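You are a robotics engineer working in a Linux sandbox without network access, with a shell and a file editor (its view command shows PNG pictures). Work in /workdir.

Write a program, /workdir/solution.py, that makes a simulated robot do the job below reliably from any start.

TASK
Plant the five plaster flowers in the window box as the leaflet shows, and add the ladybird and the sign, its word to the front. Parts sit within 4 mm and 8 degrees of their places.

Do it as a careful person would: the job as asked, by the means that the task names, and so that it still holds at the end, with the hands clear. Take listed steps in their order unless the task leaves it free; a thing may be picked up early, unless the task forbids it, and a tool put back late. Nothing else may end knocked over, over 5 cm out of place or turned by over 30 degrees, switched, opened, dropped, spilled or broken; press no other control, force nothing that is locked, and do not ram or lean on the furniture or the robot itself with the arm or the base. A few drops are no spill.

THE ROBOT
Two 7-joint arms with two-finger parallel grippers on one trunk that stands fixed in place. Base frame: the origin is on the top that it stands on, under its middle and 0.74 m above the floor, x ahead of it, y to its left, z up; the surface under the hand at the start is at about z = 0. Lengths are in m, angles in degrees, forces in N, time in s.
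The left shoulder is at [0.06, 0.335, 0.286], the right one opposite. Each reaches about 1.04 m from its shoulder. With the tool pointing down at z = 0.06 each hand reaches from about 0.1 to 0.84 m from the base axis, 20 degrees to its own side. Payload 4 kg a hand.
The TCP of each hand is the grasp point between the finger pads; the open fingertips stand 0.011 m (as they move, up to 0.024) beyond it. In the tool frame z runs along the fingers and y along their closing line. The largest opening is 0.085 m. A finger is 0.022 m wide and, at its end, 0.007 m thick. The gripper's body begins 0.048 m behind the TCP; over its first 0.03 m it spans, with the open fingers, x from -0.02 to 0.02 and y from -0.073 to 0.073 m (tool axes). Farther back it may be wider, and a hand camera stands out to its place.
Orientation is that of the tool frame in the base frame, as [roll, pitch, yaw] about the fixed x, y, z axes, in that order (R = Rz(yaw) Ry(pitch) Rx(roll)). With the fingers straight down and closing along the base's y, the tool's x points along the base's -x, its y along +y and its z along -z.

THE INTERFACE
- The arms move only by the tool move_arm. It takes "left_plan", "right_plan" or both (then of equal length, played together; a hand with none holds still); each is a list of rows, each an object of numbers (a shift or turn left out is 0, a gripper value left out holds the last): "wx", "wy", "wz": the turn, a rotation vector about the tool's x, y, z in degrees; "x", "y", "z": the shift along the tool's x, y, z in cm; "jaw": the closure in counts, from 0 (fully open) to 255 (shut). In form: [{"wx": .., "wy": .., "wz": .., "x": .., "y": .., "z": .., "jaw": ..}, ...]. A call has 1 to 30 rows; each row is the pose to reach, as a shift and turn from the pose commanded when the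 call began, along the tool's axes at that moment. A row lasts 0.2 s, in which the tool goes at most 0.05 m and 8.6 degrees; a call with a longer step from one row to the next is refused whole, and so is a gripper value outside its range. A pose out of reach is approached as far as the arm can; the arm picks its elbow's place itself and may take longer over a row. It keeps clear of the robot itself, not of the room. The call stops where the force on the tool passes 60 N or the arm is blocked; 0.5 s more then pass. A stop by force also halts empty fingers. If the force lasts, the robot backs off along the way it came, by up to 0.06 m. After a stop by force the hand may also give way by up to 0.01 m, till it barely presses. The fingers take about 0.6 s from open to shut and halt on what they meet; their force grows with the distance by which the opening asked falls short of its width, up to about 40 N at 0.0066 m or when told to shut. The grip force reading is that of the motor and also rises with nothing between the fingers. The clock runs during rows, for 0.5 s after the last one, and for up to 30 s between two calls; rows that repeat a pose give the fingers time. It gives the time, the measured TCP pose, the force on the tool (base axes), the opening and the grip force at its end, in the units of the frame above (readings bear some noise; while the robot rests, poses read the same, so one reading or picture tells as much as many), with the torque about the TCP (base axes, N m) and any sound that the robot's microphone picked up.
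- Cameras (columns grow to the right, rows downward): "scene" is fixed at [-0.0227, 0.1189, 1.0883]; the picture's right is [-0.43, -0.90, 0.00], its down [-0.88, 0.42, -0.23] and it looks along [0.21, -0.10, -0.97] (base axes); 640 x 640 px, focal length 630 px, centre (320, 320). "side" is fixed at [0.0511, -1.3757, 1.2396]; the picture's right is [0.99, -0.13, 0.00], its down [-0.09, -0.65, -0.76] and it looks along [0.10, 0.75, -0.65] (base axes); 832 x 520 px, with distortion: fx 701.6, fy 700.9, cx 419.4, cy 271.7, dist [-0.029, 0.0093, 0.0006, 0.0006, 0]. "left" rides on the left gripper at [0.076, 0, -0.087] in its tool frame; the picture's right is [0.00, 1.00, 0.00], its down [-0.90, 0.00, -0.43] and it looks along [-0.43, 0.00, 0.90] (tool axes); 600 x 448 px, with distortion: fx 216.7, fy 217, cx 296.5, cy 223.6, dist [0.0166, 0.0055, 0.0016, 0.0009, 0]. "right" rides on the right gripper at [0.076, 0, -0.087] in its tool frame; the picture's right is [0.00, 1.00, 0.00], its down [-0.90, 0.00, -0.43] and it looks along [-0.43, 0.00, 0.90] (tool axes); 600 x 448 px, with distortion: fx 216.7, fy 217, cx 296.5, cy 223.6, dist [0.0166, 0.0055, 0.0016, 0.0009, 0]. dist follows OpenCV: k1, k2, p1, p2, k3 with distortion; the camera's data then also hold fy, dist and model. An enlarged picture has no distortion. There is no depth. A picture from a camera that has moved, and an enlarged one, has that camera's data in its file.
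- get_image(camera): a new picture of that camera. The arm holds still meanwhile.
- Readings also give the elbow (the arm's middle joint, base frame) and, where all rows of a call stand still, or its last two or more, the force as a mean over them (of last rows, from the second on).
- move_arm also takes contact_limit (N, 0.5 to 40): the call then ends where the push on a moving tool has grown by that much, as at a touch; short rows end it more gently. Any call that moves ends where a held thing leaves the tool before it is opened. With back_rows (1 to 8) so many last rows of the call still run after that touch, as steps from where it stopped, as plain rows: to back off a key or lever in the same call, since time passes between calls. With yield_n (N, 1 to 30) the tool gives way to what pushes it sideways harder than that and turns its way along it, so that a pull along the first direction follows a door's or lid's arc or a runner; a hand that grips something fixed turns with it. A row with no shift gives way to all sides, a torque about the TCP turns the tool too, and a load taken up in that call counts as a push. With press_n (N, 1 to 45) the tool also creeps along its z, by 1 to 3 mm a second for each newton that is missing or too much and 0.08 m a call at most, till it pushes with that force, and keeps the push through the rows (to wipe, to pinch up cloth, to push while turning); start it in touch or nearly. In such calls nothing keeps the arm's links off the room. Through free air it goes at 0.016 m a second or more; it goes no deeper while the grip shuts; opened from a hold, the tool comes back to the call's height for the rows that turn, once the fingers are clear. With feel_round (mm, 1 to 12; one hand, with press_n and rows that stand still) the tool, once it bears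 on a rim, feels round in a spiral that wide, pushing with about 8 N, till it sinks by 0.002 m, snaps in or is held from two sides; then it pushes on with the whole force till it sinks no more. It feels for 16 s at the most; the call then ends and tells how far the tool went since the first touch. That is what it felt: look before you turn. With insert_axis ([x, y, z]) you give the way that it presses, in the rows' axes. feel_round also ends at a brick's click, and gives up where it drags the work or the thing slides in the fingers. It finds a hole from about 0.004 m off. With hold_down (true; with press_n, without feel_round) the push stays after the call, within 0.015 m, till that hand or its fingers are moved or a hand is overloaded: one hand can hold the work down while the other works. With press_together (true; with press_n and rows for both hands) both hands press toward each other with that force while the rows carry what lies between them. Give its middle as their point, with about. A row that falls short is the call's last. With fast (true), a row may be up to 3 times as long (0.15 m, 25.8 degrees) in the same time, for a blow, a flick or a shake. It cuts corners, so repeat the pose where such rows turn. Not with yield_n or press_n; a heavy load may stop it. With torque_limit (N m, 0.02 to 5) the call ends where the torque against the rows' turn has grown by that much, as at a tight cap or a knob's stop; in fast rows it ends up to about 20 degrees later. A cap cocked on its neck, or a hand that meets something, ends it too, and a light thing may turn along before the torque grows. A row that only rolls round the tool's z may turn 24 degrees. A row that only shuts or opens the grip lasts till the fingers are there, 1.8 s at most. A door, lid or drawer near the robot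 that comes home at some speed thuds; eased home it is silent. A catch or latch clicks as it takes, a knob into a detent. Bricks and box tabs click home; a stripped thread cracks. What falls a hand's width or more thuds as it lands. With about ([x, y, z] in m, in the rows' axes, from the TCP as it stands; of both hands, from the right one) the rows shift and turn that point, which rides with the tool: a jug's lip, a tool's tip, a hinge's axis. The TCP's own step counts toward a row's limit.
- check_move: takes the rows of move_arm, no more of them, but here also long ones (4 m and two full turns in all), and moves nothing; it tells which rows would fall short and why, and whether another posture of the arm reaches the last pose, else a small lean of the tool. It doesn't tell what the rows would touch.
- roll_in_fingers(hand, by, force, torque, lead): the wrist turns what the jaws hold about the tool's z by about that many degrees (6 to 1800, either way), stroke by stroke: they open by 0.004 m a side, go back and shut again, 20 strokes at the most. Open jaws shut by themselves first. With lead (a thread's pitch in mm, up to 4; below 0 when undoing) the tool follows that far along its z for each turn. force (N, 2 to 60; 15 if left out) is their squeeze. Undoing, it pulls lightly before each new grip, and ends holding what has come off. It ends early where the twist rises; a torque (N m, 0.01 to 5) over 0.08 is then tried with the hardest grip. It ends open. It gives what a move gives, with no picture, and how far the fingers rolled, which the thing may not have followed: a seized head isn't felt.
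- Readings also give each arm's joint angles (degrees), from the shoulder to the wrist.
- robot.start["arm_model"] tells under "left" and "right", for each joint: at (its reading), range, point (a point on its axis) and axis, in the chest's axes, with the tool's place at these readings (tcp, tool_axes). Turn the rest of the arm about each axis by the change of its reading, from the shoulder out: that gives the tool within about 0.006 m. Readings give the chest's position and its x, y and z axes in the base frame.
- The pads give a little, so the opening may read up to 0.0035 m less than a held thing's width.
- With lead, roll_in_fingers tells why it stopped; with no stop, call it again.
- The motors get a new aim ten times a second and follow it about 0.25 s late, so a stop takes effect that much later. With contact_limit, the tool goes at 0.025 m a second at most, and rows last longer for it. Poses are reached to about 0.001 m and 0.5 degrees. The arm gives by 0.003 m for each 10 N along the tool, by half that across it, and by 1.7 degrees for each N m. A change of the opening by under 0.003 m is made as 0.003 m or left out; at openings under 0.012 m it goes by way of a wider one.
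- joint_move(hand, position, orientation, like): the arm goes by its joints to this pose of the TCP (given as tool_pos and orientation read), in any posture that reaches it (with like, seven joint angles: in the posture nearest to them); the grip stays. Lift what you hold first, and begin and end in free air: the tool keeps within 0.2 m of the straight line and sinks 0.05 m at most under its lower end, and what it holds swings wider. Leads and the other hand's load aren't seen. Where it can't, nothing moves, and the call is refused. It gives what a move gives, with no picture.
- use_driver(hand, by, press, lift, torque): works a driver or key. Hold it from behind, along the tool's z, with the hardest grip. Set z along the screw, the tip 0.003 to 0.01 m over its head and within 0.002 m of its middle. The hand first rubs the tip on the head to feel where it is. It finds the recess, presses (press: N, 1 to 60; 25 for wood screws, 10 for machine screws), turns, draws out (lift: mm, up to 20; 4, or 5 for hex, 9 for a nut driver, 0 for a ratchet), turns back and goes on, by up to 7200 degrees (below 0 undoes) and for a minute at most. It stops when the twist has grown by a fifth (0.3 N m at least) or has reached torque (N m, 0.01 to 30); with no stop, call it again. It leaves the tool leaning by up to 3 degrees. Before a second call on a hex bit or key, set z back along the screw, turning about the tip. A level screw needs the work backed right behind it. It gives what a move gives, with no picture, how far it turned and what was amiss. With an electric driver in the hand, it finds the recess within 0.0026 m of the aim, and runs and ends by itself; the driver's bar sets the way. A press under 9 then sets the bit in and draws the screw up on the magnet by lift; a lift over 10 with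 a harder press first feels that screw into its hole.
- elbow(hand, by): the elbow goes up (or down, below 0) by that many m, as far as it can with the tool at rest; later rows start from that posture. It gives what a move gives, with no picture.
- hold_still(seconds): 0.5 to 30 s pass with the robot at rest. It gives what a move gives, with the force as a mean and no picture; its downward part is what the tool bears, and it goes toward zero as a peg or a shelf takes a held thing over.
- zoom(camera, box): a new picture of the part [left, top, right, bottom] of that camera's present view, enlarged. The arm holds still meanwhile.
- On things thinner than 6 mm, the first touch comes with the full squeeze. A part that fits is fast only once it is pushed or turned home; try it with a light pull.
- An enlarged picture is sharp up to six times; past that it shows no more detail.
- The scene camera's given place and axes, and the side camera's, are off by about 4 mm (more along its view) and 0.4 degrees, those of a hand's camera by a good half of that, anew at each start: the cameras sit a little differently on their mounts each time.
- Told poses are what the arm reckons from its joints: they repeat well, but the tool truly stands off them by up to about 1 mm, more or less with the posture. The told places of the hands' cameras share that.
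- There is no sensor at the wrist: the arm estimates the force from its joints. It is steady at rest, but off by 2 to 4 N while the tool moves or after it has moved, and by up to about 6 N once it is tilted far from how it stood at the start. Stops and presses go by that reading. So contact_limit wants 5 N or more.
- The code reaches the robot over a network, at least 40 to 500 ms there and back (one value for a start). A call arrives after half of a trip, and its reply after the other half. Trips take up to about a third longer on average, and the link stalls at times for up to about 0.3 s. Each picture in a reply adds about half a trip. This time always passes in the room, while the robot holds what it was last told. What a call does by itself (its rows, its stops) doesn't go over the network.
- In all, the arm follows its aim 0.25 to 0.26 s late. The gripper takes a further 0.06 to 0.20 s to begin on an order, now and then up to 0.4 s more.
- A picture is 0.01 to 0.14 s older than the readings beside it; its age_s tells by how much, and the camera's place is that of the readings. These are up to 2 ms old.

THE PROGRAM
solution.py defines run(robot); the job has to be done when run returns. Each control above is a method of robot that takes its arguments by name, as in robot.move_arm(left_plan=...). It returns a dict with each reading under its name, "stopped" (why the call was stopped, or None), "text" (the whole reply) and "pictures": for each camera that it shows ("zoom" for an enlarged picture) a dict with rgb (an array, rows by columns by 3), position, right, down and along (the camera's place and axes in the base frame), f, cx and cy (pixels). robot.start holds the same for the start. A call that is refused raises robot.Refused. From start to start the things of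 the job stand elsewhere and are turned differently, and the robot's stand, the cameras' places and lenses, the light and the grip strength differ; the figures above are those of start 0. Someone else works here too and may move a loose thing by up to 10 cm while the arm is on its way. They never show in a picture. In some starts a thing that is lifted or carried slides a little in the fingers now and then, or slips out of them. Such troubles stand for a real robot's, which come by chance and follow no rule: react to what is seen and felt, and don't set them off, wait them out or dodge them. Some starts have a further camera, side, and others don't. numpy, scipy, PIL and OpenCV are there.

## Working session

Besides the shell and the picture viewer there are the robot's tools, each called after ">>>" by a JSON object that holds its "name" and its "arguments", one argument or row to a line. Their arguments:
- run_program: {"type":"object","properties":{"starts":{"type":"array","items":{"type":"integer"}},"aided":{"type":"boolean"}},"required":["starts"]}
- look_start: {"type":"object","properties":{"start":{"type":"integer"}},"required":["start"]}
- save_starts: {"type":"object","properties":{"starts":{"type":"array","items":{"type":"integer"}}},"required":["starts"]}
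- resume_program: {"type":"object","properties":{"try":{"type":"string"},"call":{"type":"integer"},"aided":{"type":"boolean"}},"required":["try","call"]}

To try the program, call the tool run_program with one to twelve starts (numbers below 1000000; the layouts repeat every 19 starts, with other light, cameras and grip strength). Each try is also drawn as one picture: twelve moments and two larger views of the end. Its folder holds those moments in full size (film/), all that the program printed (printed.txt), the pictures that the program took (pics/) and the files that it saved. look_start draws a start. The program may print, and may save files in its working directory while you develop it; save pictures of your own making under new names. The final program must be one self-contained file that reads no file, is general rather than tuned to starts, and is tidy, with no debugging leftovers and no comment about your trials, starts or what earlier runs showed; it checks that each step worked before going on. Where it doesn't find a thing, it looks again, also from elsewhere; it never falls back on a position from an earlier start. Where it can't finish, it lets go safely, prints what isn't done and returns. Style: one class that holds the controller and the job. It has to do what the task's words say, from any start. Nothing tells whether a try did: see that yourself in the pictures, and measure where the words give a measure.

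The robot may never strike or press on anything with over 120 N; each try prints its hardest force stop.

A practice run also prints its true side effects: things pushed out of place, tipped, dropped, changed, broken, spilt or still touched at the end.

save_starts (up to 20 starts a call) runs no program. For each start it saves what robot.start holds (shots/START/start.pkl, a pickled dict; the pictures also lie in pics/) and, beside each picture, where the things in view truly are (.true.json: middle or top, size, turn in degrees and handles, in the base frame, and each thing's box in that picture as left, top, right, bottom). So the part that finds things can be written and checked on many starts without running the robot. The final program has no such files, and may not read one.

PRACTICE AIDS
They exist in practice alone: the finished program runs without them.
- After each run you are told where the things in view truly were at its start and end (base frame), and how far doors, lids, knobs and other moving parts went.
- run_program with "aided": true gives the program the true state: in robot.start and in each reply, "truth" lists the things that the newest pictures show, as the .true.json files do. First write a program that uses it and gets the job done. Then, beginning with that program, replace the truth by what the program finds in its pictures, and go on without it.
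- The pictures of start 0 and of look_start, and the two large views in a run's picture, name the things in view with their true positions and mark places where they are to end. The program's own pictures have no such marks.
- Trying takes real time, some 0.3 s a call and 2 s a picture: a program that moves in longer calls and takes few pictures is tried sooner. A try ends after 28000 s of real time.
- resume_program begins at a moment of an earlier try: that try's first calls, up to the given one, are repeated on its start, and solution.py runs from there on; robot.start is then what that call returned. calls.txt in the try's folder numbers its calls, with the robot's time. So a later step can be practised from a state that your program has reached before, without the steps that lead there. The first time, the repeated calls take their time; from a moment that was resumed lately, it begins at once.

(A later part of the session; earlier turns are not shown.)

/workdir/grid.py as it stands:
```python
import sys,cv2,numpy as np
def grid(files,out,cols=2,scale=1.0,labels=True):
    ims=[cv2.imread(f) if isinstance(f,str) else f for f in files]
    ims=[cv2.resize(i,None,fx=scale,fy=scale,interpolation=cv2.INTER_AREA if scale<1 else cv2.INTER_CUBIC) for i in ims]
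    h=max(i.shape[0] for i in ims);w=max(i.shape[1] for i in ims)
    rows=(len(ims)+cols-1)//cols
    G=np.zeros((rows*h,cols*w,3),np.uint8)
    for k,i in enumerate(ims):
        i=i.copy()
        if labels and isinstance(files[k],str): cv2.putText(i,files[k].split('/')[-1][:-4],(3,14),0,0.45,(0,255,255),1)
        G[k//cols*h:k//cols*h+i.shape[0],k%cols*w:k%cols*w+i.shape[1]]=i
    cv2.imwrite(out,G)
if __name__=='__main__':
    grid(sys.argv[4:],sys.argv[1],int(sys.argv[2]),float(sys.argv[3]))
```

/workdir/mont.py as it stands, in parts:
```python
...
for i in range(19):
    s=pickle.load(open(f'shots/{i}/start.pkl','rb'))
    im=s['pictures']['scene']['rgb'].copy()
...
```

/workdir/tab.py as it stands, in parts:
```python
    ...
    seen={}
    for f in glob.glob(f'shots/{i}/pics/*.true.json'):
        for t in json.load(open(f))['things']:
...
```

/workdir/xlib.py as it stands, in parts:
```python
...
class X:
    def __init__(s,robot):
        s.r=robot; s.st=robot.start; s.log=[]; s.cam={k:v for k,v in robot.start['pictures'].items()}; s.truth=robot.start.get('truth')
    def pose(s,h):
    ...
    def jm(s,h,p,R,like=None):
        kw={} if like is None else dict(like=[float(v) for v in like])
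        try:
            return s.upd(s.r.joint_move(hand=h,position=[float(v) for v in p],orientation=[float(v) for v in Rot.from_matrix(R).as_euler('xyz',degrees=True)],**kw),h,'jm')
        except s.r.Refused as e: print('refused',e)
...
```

>>> {"name": "run_program", "arguments": {
  "starts": [6],
  "aided": true
}}

```text
start 6: the program ran to its end; ended at 147 s after 85 calls; force stops 0; side effects: none; picture: runs/004_start6/film.png
truly, at the start (base frame, m): plaster planter middle [0.365, 0.036, 0.023], turned -91.0 degrees; short stem middle [0.32, 0.322, 0.052], turned -79.0 degrees; leaf pair middle [0.48, 0.028, 0.007], turned 19.0 degrees; yellow daisy head middle [0.155, 0.036, 0.011], turned -17.0 degrees; medium stem middle [0.42, 0.305, 0.065], turned -79.0 degrees; leaf pair middle [0.474, 0.133, 0.007], turned 165.0 degrees; purple bud head middle [0.408, -0.195, 0.012], turned 173.0 degrees; long stem middle [0.407, 0.374, 0.078], turned -79.0 degrees; leaf pair middle [0.234, -0.259, 0.007], turned 31.0 degrees; red rose head middle [0.22, -0.178, 0.012], turned 139.0 degrees; medium stem middle [0.358, 0.365, 0.065], turned -79.0 degrees; leaf pair middle [0.165, -0.077, 0.007], turned -128.0 degrees; blue star flower head middle [0.471, -0.316, 0.011], turned 57.0 degrees; short stem middle [0.371, 0.296, 0.052], turned -79.0 degrees; leaf pair middle [0.164, 0.153, 0.007], turned -32.0 degrees; pink daisy head middle [0.586, -0.282, 0.011], turned -94.0 degrees
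truly, at the end (base frame, m): plaster planter middle [0.365, 0.036, 0.023], turned -91.0 degrees; short stem middle [0.32, 0.322, 0.052], turned -79.0 degrees; leaf pair middle [0.48, 0.028, 0.007], turned 19.0 degrees; yellow daisy head middle [0.155, 0.036, 0.011], turned -17.0 degrees; medium stem middle [0.42, 0.305, 0.065], turned -79.0 degrees; leaf pair middle [0.474, 0.133, 0.007], turned 165.0 degrees; purple bud head middle [0.408, -0.195, 0.012], turned 173.0 degrees; long stem middle [0.407, 0.374, 0.078], turned -79.0 degrees; leaf pair middle [0.234, -0.259, 0.007], turned 31.0 degrees; red rose head middle [0.22, -0.178, 0.012], turned 139.0 degrees; medium stem middle [0.358, 0.365, 0.065], turned -79.0 degrees; leaf pair middle [0.165, -0.077, 0.007], turned -128.0 degrees; blue star flower head middle [0.471, -0.316, 0.011], turned 57.0 degrees; short stem middle [0.371, 0.296, 0.052], turned -79.0 degrees; leaf pair middle [0.164, 0.153, 0.007], turned -32.0 degrees; pink daisy head middle [0.586, -0.282, 0.011], turned -94.0 degrees
-0.1582, 0.0851] [179.9, -0.1, 103.5] q [18.3, 21.0, -36.4, 141.8, 31.5, 24.1, 21.5] e [0.2018, -0.2899, 0.68] F [3.5, -0.7, -1.0] w 0.0853 0.0 []
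zoom red [263, 212, 328, 276] 7.01 times; 
tr right t 115.8 [0.201, -0.1726, 0.1132] [-179.9, 0.1, 163.4] q [-5.6, 21.7, -66.5, 141.9, 36.6, 34.8, 72.6] e [0.2077, -0.3539, 0.6792] F [1.1, 0.3, 0.6] w 0.0853 0.0 []
zoom red [268, 200, 325, 257] 7.86 times; 
tr right t 118.5 [0.2374, -0.17, 0.0846] [-180.0, -0.1, -156.4] q [-6.3, 35.0, -66.6, 139.9, 55.9, 39.3, 99.0] e [0.2939, -0.365, 0.6339] F [2.2, -0.1, 0.3] w 0.0853 0.0 []
zoom red [260, 165, 331, 236] 6.30 times; 
tr right t 123.6 [0.3801, -0.2199, 0.0847] [180.0, 0.2, 35.8] q [3.7, 27.2, -20.0, 123.7, 17.3, 31.8, -0.6] e [0.2509, -0.3239, 0.6609] F [0.3, 0.7, 0.1] w 0.0853 0.1 []
tr right t 128.4 [0.5226, -0.2707, 0.0847] [179.9, -0.1, -132.1] q [24.5, 38.4, 26.6, 100.8, -22.7, 46.3, -119.0] e [0.3028, -0.226, 0.614] F [1.1, -0.5, 0.8] w 0.0853 0.1 []
tr right t 130.1 [0.5359, -0.2755, 0.0848] [179.9, -0.1, -147.9] q [26.1, 40.4, 31.0, 98.3, -26.4, 48.8, -131.3] e [0.3099, -0.2138, 0.6041] F [0.0, -0.4, -0.1] w 0.0853 0.1 []
zoom blue [251, 74, 342, 165] 4.96 times; 
tr right t 132.3 [0.4616, -0.3333, 0.0852] [179.9, -0.1, -118.3] q [15.8, 31.8, 23.1, 113.3, -19.4, 38.7, -98.9] e [0.277, -0.2741, 0.642] F [2.6, -1.2, 0.4] w 0.0853 0.0 []
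zoom blue [264, 211, 328, 275] 7.00 times; 
tr right t 135.4 [0.4821, -0.3327, 0.085] [-180.0, -0.1, -58.0] q [3.4, 32.4, 5.5, 109.2, -4.5, 38.5, -53.2] e [0.2859, -0.3219, 0.6411] F [-0.5, -0.7, 1.3] w 0.0853 0.0 []
zoom blue [265, 211, 329, 275] 7.00 times; 
tr right t 138.4 [0.4905, -0.3158, 0.0847] [-179.7, -0.2, 1.9] q [-6.1, 34.0, -10.9, 107.2, 9.2, 39.5, -8.3] e [0.2921, -0.3598, 0.635] F [0.4, -1.0, 0.1] w 0.0853 0.1 []
zoom blue [264, 211, 328, 275] 7.00 times; 
tr right t 141.5 [0.4803, -0.2978, 0.0853] [179.9, 0.3, 62.1] q [-14.8, 36.1, -28.1, 108.1, 25.0, 42.0, 34.5] e [0.296, -0.3991, 0.627] F [2.5, -0.2, 0.0] w 0.0853 0.1 []
zoom blue [264, 211, 328, 275] 7.00 times; 
tr right t 144.6 [0.46, -0.2998, 0.0854] [179.9, 0.0, 121.9] q [-25.7, 39.1, -44.0, 111.9, 38.5, 44.7, 81.3] e [0.293, -0.4501, 0.6149] F [1.6, -0.8, 0.6] w 0.0853 0.0 []
zoom blue [265, 210, 329, 275] 6.90 times; 
tr right t 147.2 [0.4899, -0.3216, 0.0845] [-179.7, -0.2, 162.0] q [-32.3, 46.4, -53.3, 105.8, 46.6, 53.3, 118.8] e [0.31, -0.4972, 0.58] F [1.6, 0.4, 1.5] w 0.0853 0.0 []
zoom blue [260, 164, 331, 235] 6.30 times; 
228.9778928756714
```

```bash
cd /workdir; P=runs/004_start6/pics; ls $P | grep png | tr '\n' ' '; grep -c . runs/004_start6/printed.txt; grep -v '\[\]$' runs/004_start6/printed.txt | grep -v ^zoom; F=($(ls $P/*zoom.png)); python3 grid.py v/a.png 3 0.9 ${F[@]:0:6}; python3 grid.py v/b.png 4 0.62 ${F[@]:6:14};  python3 grid.py v/c.png 4 0.62 ${F[@]:20:14}
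```

```text
000_left.png 000_right.png 000_scene.png 000_side.png 005_scene.png 007_right.png 008_zoom.png 011_right.png 012_zoom.png 014_right.png 015_zoom.png 018_right.png 019_zoom.png 023_right.png 024_zoom.png 027_right.png 028_zoom.png 032_zoom.png 034_zoom.png 037_zoom.png 039_zoom.png 042_zoom.png 044_zoom.png 047_zoom.png 053_zoom.png 055_zoom.png 058_zoom.png 060_zoom.png 063_zoom.png 065_zoom.png 068_zoom.png 072_zoom.png 075_zoom.png 077_zoom.png 080_zoom.png 082_zoom.png 085_zoom.png 087_zoom.png 092_zoom.png 095_zoom.png 097_zoom.png 100_zoom.png 102_zoom.png 104_zoom.png 107_zoom.png 79
228.9778928756714
```

View /workdir/v/a.png

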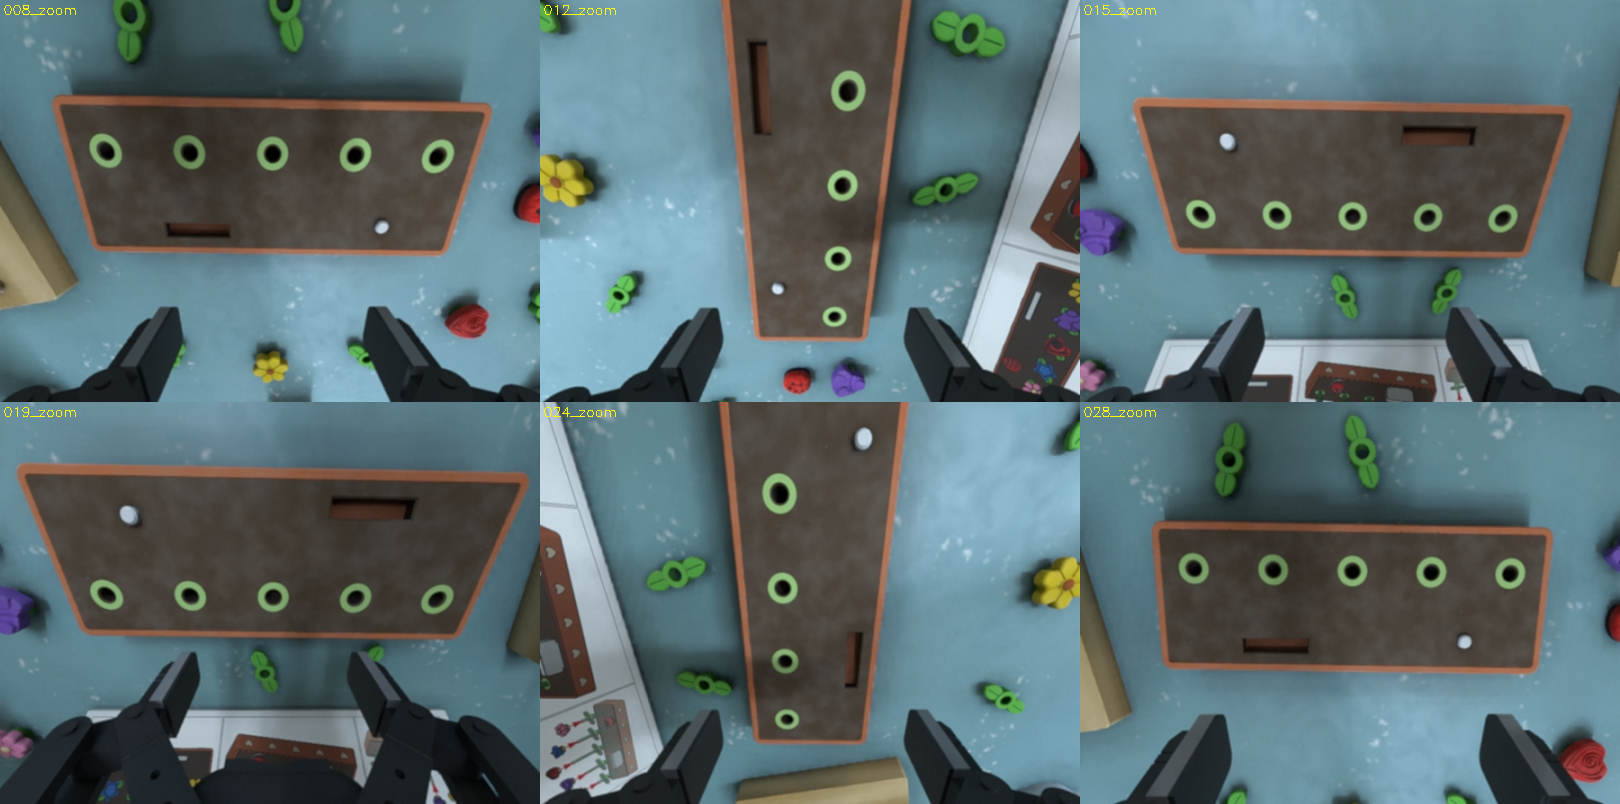

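View /workdir/v/b.png

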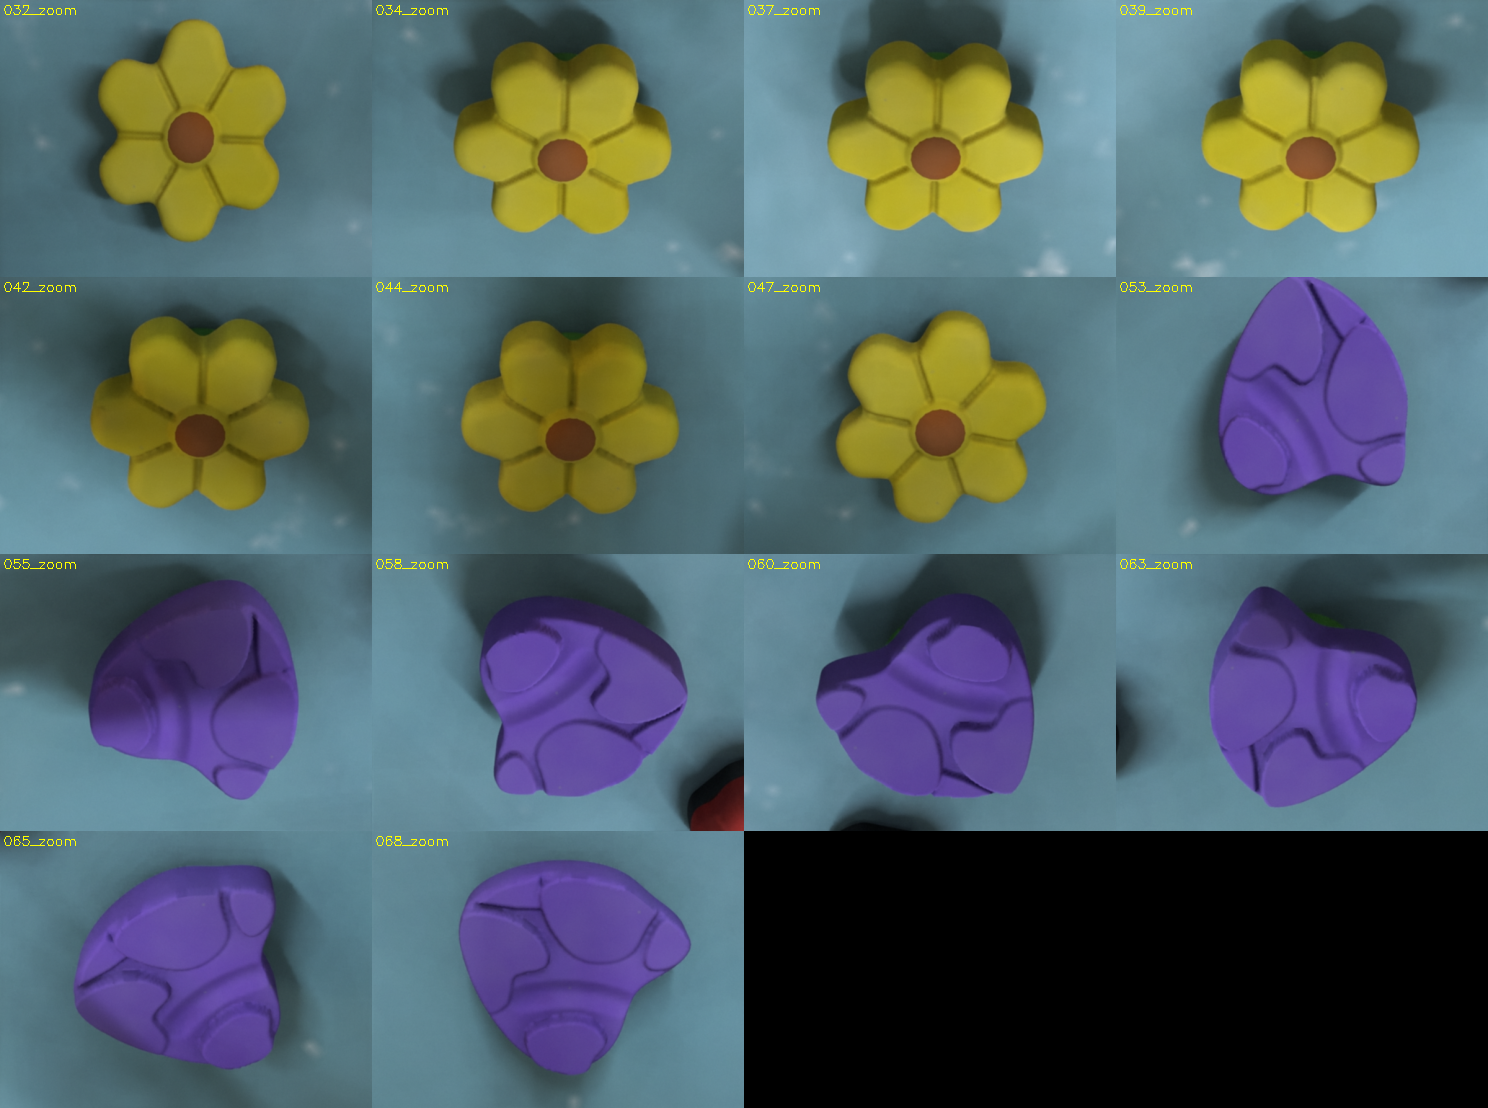

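View /workdir/v/c.png

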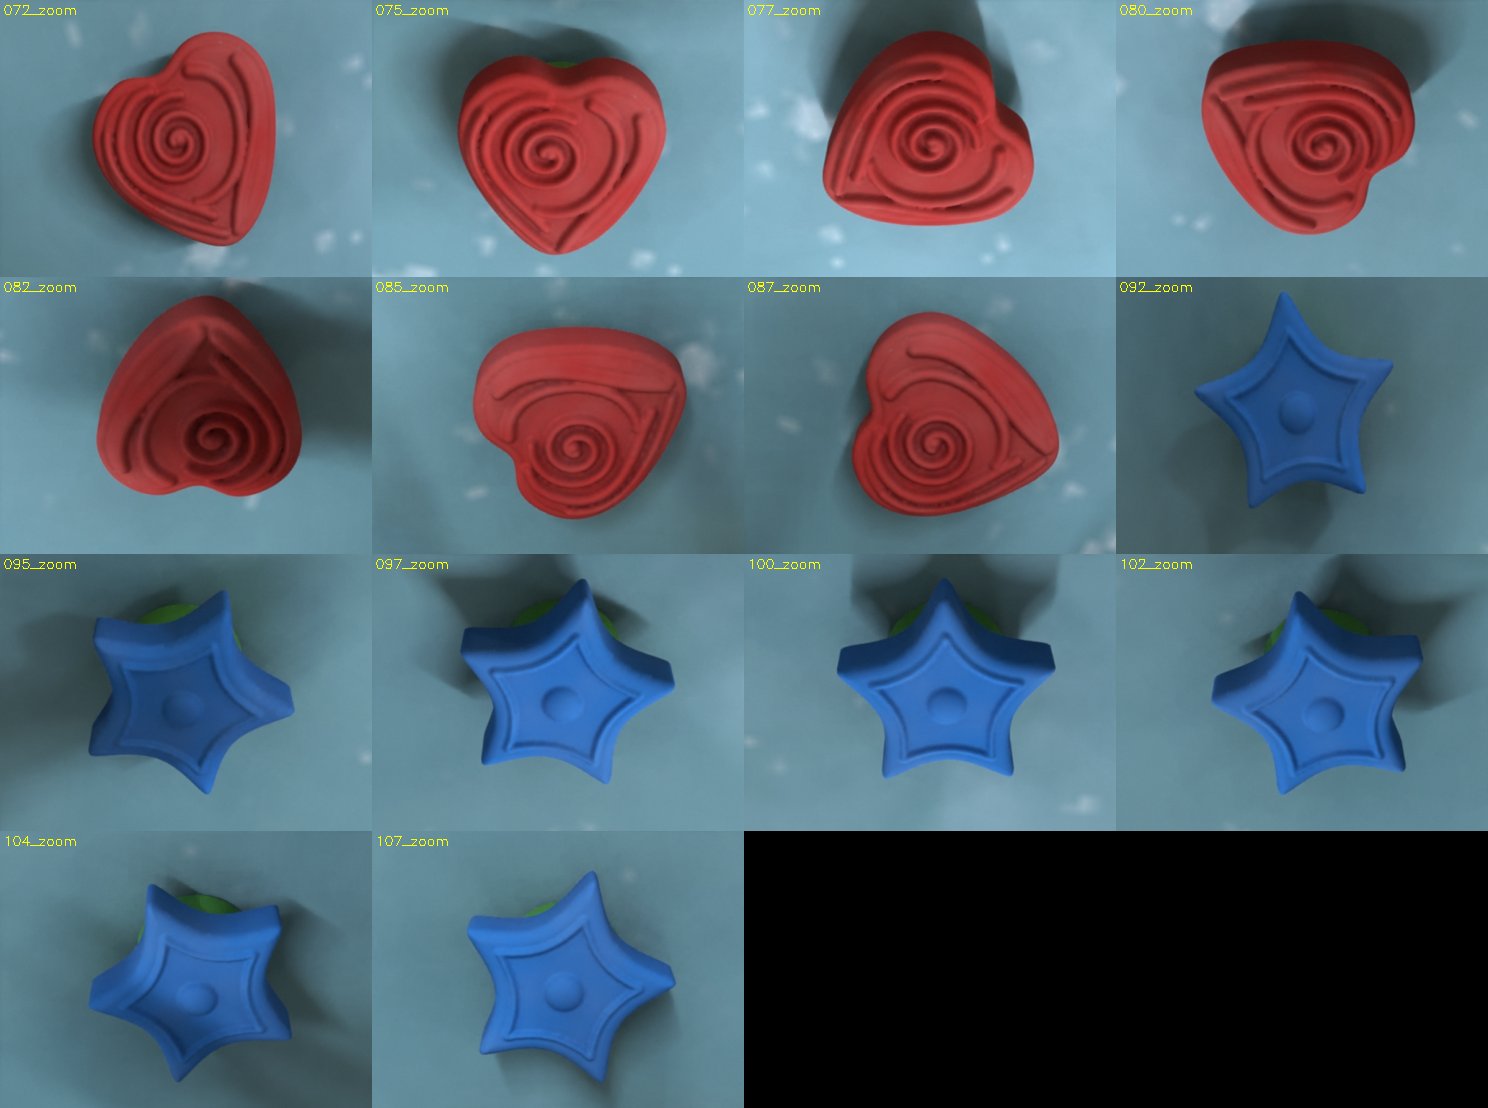

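```bash
cd /workdir; cat > vis.py <<'E'
import numpy as np, cv2, pickle
from scipy.spatial.transform import Rotation as Rot
from scipy.optimize import least_squares
from scipy.ndimage import map_coordinates
np.set_printoptions(precision=4,suppress=True,linewidth=160)
class V:
    def __init__(s,pic,corr=np.zeros(6)):
        s.pic=pic; s.rgb=pic['rgb']; s.f=pic['f']; s.fy=pic.get('fy',s.f); s.c=np.array([pic['cx'],pic['cy']]); s.dist=pic.get('dist')
        M=np.array([pic['right'],pic['down'],pic['along']]); u,_,vt=np.linalg.svd(M); s.M0=u@vt; s.o0=np.array(pic['position']); s.set(corr)
    def set(s,c):
        s.M=Rot.from_rotvec(c[3:]).as_matrix().T@s.M0; s.o=s.o0+s.M0.T@c[:3]; return s
    def proj(s,P):
        v=(np.asarray(P)-s.o)@s.M.T; x=v[...,0]/v[...,2]; y=v[...,1]/v[...,2]
        if s.dist is not None:
            k1,k2,p1,p2,k3=s.dist; r=x*x+y*y; g=1+r*(k1+r*(k2+r*k3))
            x,y=x*g+2*p1*x*y+p2*(r+2*x*x),y*g+p1*(r+2*y*y)+2*p2*x*y
        return np.stack([x*s.f+s.c[0]-OFF,y*s.fy+s.c[1]-OFF],-1)
    def ray(s,u):
        u=np.asarray(u,float); x=(u+OFF-s.c)/[s.f,s.fy]
        if s.dist is not None:
            x=cv2.undistortPoints(x.reshape(-1,1,2),np.eye(3),np.array(s.dist,float)).reshape(x.shape)
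        return np.concatenate([x,np.ones(x.shape[:-1]+(1,))],-1)@s.M
    def hit(s,u,z):
        d=s.ray(u); return s.o+d*((z-s.o[2])/d[...,2:])
    def ortho(s,c,yaw,size,res,z):
        a=np.radians(yaw); ex=np.array([np.cos(a),np.sin(a),0]); ey=np.array([-np.sin(a),np.cos(a),0])
        W,H=int(size[0]/res),int(size[1]/res)
        X,Y=np.meshgrid((np.arange(W)-(W-1)/2)*res,-(np.arange(H)-(H-1)/2)*res)
        P=np.array([c[0],c[1],z])+X[...,None]*ex+Y[...,None]*ey
        u=s.proj(P).astype(np.float32); return cv2.remap(s.rgb,u[...,0],u[...,1],cv2.INTER_CUBIC)
OFF=0.5
def sample(img,u):
    u=u.astype(np.float32); return cv2.remap(img,u[...,0],u[...,1],cv2.INTER_LINEAR,borderMode=cv2.BORDER_REPLICATE)
def circle(v,C,r,span,sign=-1,n=48):
    lum=v.rgb.astype(np.float32)@np.array([.3,.6,.1],np.float32)
    C=np.array(C,float)
    for it in range(4):
        a=np.arange(n)*2*np.pi/n; d=np.stack([np.cos(a),np.sin(a),0*a],-1); t=np.linspace(-span,span,61)
        pr=sample(lum,v.proj(C+d[:,None]*(r+t)[None,:,None]))
        g=np.maximum(sign*np.gradient(cv2.GaussianBlur(pr,(9,1),2),axis=1),0); g=np.maximum(g-0.5*g.max(1,keepdims=True),0)
        e=(g*t).sum(1)/(g.sum(1)+1e-9)
        A=np.c_[d[:,:2],np.ones(n)]; s=least_squares(lambda x:A@x-e,np.zeros(3),loss='cauchy',f_scale=1e-4,x_scale=1e-3)
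        C[:2]+=s.x[:2]; r+=s.x[2]; span=max(span*0.7,0.0015)
    return C,r,np.median(abs(s.fun))
def load(run): return pickle.load(open(f'runs/{run}/log.pkl','rb'))
def calibrate(views,c,yaw,verbose=True,free=False):
    obs=[]
    def rings(x):
        ex=np.array([np.cos(x[2]),np.sin(x[2]),0]); ey=np.array([-ex[1],ex[0],0])
        return np.array([x[0],x[1],x[3]])+np.arange(-2,3)[:,None]*x[4]*ex+RY*ey
    x0=np.array([c[0],c[1],np.radians(yaw),0.046,0.058])
    for v in views:
        g=v.rgb.astype(int); m=((g[...,1]-g[...,2]>25)&(g[...,1]-g[...,0]>8)&(g[...,1]>90)).astype(np.uint8)
        n,l,st,ce=cv2.connectedComponentsWithStats(m); P=v.hit(ce[1:][st[1:,4]>60],0.046)
        for k,p in enumerate(rings(x0)):
            d=np.linalg.norm(P-p,axis=1)
            if len(d)==0 or d.min()>0.012: continue
            C,r,e=circle(v,P[d.argmin()],0.010,0.003)
            u=v.proj(C)
            if e<0.0001 and 25<u[0]<v.rgb.shape[1]-25 and 25<u[1]<v.rgb.shape[0]-25: obs.append((v,k,u,r,e))
    def res(x):
        R=rings(x[6:]); 
        for v in views:v.set(x[:6])
        return np.concatenate([(v.hit(u,x[9])-R[k])[:2]*1e3 for v,k,u,r,e in obs]+[[(x[10]-0.058)*(0 if free else 1e5)]])
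    s=least_squares(res,np.r_[np.zeros(6),x0],x_scale=1e-3,loss='soft_l1',f_scale=0.2)
    if verbose:
        print('mount mm',s.x[:3]*1e3,'deg',np.degrees(s.x[3:6]),'planter',s.x[6:8],np.degrees(s.x[8]),s.x[9:],'rms',s.fun.std())
        print('sd',np.sqrt(np.diag(np.linalg.pinv(s.jac.T@s.jac)))*s.fun.std()*1e3)
        for (v,k,u,r,e),f in zip(obs,s.fun[:-1].reshape(-1,2)): print(views.index(v),k,f'{r*1e3:.2f} {e*1e3:.3f}',f)
    res(s.x); return s.x
RY=0.025
E
cat > a1.py <<'E'
from vis import *
L=load('004_start6')
for tag in ('calz','cal'):
    vs=[V(l['pic']) for l in L if l['tag']==tag]
    x=calibrate(vs,[0.365,0.036],-91,free=True)
    if tag=='calz':
        ims=[v.ortho(x[6:8],np.degrees(x[8]),(0.32,0.13),0.0002,x[9]) for v in (vs[0],vs[3])]
        cv2.imwrite('v/a.png',np.vstack(ims)[...,::-1])
E
python3 a1.py
```

```text
mount mm [-2.0223  1.8119 -1.8679] deg [0.0875 0.1744 0.1128] planter [0.362  0.0364] -90.82309639125286 [0.039  0.0601] rms 0.08142313034889792
sd [0.1116 0.1998 0.2088 0.5854 0.4168 1.1752 0.034  0.0218 1.1859 0.3137 0.069 ]
0 0 10.77 0.031 [-0.0231  0.1034]
0 1 10.75 0.038 [-0.0367  0.1194]
0 2 10.74 0.030 [-0.0565  0.0915]
0 3 10.74 0.021 [-0.0372  0.0761]
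0 4 10.71 0.044 [-0.0614 -0.0223]
1 1 10.72 0.021 [0.0465 0.0048]
1 2 10.76 0.025 [ 0.0532 -0.0997]
1 3 10.78 0.049 [ 0.046  -0.1375]
1 4 10.82 0.045 [ 0.0751 -0.1278]
2 0 10.76 0.048 [-0.0074 -0.0637]
2 1 10.75 0.042 [-0.0196 -0.1134]
2 2 10.75 0.031 [-0.0719 -0.1116]
2 3 10.77 0.024 [-0.0624 -0.0329]
2 4 10.78 0.034 [-0.0772  0.057 ]
3 0 10.52 0.054 [0.0471 0.144 ]
3 1 10.54 0.041 [0.0215 0.0825]
3 2 10.55 0.027 [-0.015  0.068]
3 3 10.55 0.042 [-0.0031  0.1527]
3 4 10.58 0.041 [-0.0359  0.2883]
4 0 10.83 0.059 [ 0.0063 -0.0422]
4 1 10.82 0.037 [ 0.0237 -0.0563]
4 2 10.76 0.031 [ 0.0758 -0.0887]
4 3 10.73 0.014 [ 0.1314 -0.1841]
5 0 10.90 0.025 [-0.0502 -0.0471]
5 1 10.90 0.023 [-0.0212 -0.0155]
5 2 10.88 0.024 [0.0106 0.0113]
5 3 10.90 0.021 [0.0206 0.0165]
5 4 10.88 0.023 [0.0383 0.0156]
mount mm [-2.114   1.3669 -1.4879] deg [0.0025 0.1555 0.2203] planter [0.362  0.0364] -90.93367088565606 [0.0384 0.0601] rms 0.09369644243297445
sd [0.1286 0.2285 0.2434 0.6716 0.4863 1.3384 0.0415 0.0256 1.3597 0.3652 0.0815]
0 0 10.77 0.034 [-0.0527  0.1001]
0 1 10.79 0.047 [-0.0315  0.1585]
0 2 10.78 0.040 [-0.1116  0.125 ]
0 3 10.75 0.056 [-0.0488  0.0964]
0 4 10.73 0.045 [-0.0686  0.0174]
1 1 10.76 0.046 [ 0.0702 -0.0878]
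1 2 10.76 0.042 [ 0.1084 -0.1562]
1 3 10.84 0.047 [ 0.1288 -0.1673]
1 4 10.82 0.034 [ 0.1625 -0.0669]
2 0 10.77 0.064 [ 0.0037 -0.0256]
2 1 10.81 0.038 [-0.0937 -0.1207]
2 2 10.80 0.038 [-0.0885 -0.1256]
2 3 10.82 0.054 [-0.1016 -0.0412]
2 4 10.81 0.050 [-0.1433  0.0233]
3 0 10.53 0.066 [0.0307 0.223 ]
3 1 10.54 0.041 [0.0089 0.1099]
3 2 10.56 0.037 [-0.0276  0.0429]
3 3 10.56 0.031 [-0.0098  0.1318]
3 4 10.57 0.034 [-0.0317  0.2348]
4 0 10.85 0.047 [ 0.0369 -0.0832]
4 1 10.82 0.066 [ 0.0475 -0.083 ]
4 2 10.80 0.049 [ 0.1032 -0.0647]
4 3 10.75 0.037 [ 0.1589 -0.0878]
5 0 11.03 0.042 [0.0129 0.002 ]
5 1 11.01 0.048 [-0.0503 -0.0249]
5 2 10.98 0.050 [-0.0172 -0.0142]
5 3 10.97 0.050 [-0.0119  0.0075]
5 4 11.03 0.038 [ 0.0635 -0.001 ]
```

View /workdir/v/a.png

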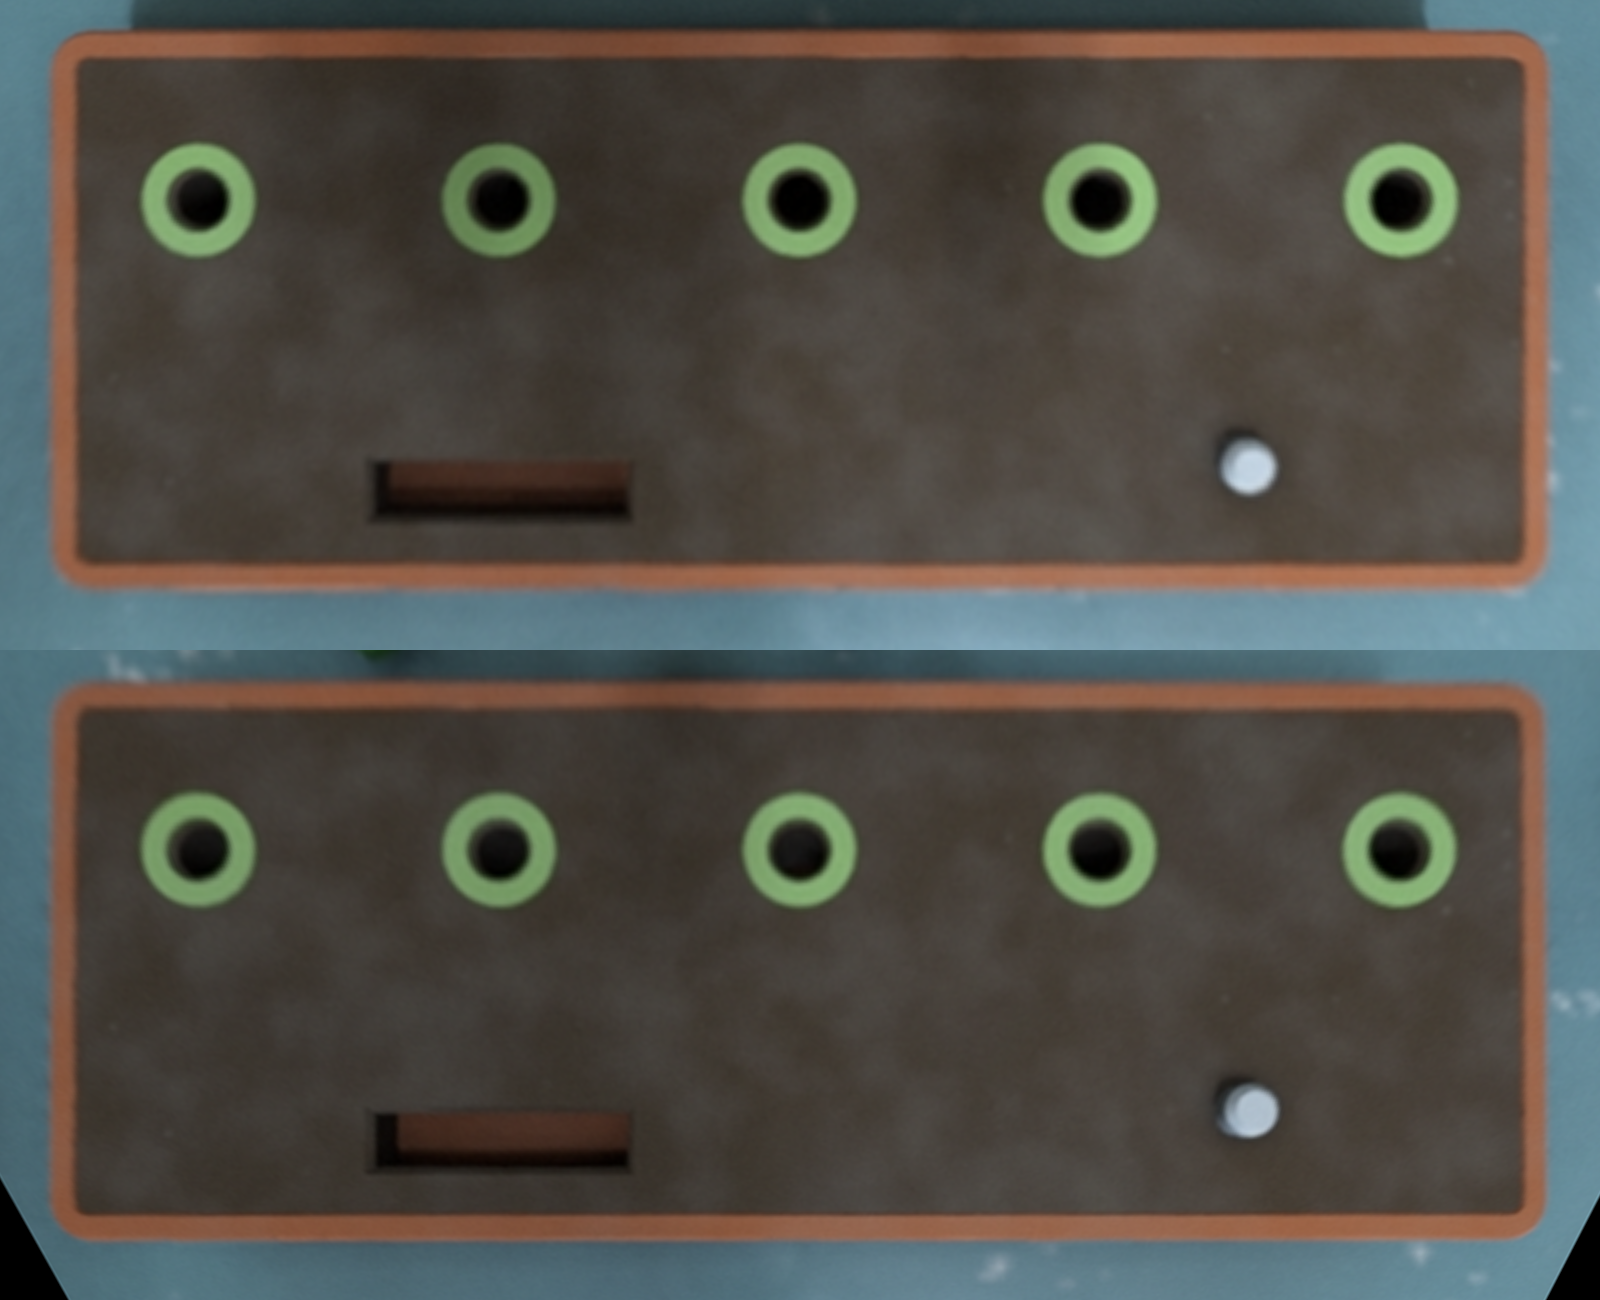

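```bash
cd /workdir; cat > a2.py <<'E'
from vis import *
import json,glob
from grid import grid
def truth(i):
    seen={}
    for f in glob.glob(f'shots/{i}/pics/*.true.json'):
        for t in json.load(open(f))['things']: seen[(t['name'],tuple(t['centre']))]=t
    return list(seen.values())
if __name__=='__main__':
    ims=[]
    for i in range(19):
        s=pickle.load(open(f'shots/{i}/start.pkl','rb'))
        v=V(s['pictures']['scene'])
        im=v.ortho([0.3,0.1],-90,(1.3,1.0),0.0025,0).copy()
        for y in np.arange(-0.5,0.8,0.1):
            u=int(260-(y-0.1)/0.0025); cv2.line(im,(u,0),(u,8),(255,0,0)); cv2.putText(im,f'{y:.1f}',(u-12,20),0,0.35,(255,0,0))
        for x in np.arange(-0.1,0.8,0.1):
            u=int(200-(x-0.3)/0.0025); cv2.line(im,(0,u),(8,u),(255,0,0)); cv2.putText(im,f'{x:.1f}',(10,u+4),0,0.35,(255,0,0))
        cv2.putText(im,str(i),(470,390),0,0.8,(255,255,0),2)
        ims.append(im[...,::-1])
        T=truth(i); L=[t for t in T if t['name']=='long stem'][0]; a=np.radians(L['yaw']); R=np.array([[np.cos(a),np.sin(a)],[-np.sin(a),np.cos(a)]])
        print(i,sorted((t['name'][0],tuple(np.round(R@(np.array(t['centre'])-L['centre'])[:2]*1e3).astype(int).tolist())) for t in T if 'stem' in t['name']),set(t['foot_top_z'][0] for t in T))
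    grid(ims[:9],'v/a.png',3); grid(ims[9:18],'v/b.png',3)
E
python3 a2.py
```

```text
0 [('l', (0, 0)), ('m', (-1, -50)), ('m', (69, -1)), ('s', (34, -95)), ('s', (69, -51))] {0.0, 0.008}
1 [('l', (0, 0)), ('m', (0, -50)), ('m', (70, 0)), ('s', (35, -95)), ('s', (70, -50))] {0.0, 0.008}
2 [('l', (0, 0)), ('m', (0, -50)), ('m', (70, 0)), ('s', (35, -94)), ('s', (70, -50))] {0.0, 0.008}
3 [('l', (0, 0)), ('m', (1, -50)), ('m', (70, 0)), ('s', (36, -95)), ('s', (71, -50))] {0.0, 0.008}
4 [('l', (0, 0)), ('m', (0, -49)), ('m', (70, 1)), ('s', (36, -95)), ('s', (70, -49))] {0.0, 0.008}
5 [('l', (0, 0)), ('m', (0, -50)), ('m', (70, 1)), ('s', (36, -95)), ('s', (70, -49))] {0.0, 0.008}
6 [('l', (0, 0)), ('m', (-1, -50)), ('m', (70, 0)), ('s', (34, -95)), ('s', (70, -50))] {0.0, 0.008}
7 [('l', (0, 0)), ('m', (0, -50)), ('m', (70, 0)), ('s', (35, -95)), ('s', (70, -50))] {0.0, 0.008}
8 [('l', (0, 0)), ('m', (-1, -50)), ('m', (69, -1)), ('s', (34, -95)), ('s', (70, -50))] {0.0, 0.008}
9 [('l', (0, 0)), ('m', (0, -50)), ('m', (70, 0)), ('s', (34, -95)), ('s', (70, -50))] {0.0, 0.008}
10 [('l', (0, 0)), ('m', (-1, -50)), ('m', (70, 0)), ('s', (35, -95)), ('s', (70, -50))] {0.0, 0.008}
11 [('l', (0, 0)), ('m', (0, -50)), ('m', (71, 0)), ('s', (35, -95)), ('s', (71, -51))] {0.0, 0.008}
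12 [('l', (0, 0)), ('m', (0, -50)), ('m', (70, 1)), ('s', (35, -94)), ('s', (71, -49))] {0.0, 0.008}
13 [('l', (0, 0)), ('m', (0, -50)), ('m', (70, 0)), ('s', (35, -96)), ('s', (70, -50))] {0.0, 0.008}
14 [('l', (0, 0)), ('m', (0, -50)), ('m', (70, 0)), ('s', (34, -96)), ('s', (70, -50))] {0.0, 0.008}
15 [('l', (0, 0)), ('m', (0, -50)), ('m', (70, 0)), ('s', (35, -95)), ('s', (70, -50))] {0.0, 0.008}
16 [('l', (0, 0)), ('m', (0, -49)), ('m', (70, 1)), ('s', (36, -95)), ('s', (71, -49))] {0.0, 0.008}
17 [('l', (0, 0)), ('m', (0, -50)), ('m', (70, -1)), ('s', (34, -96)), ('s', (70, -51))] {0.0, 0.008}
18 [('l', (0, 0)), ('m', (0, -50)), ('m', (70, 0)), ('s', (34, -95)), ('s', (69, -51))] {0.0, 0.008}
```

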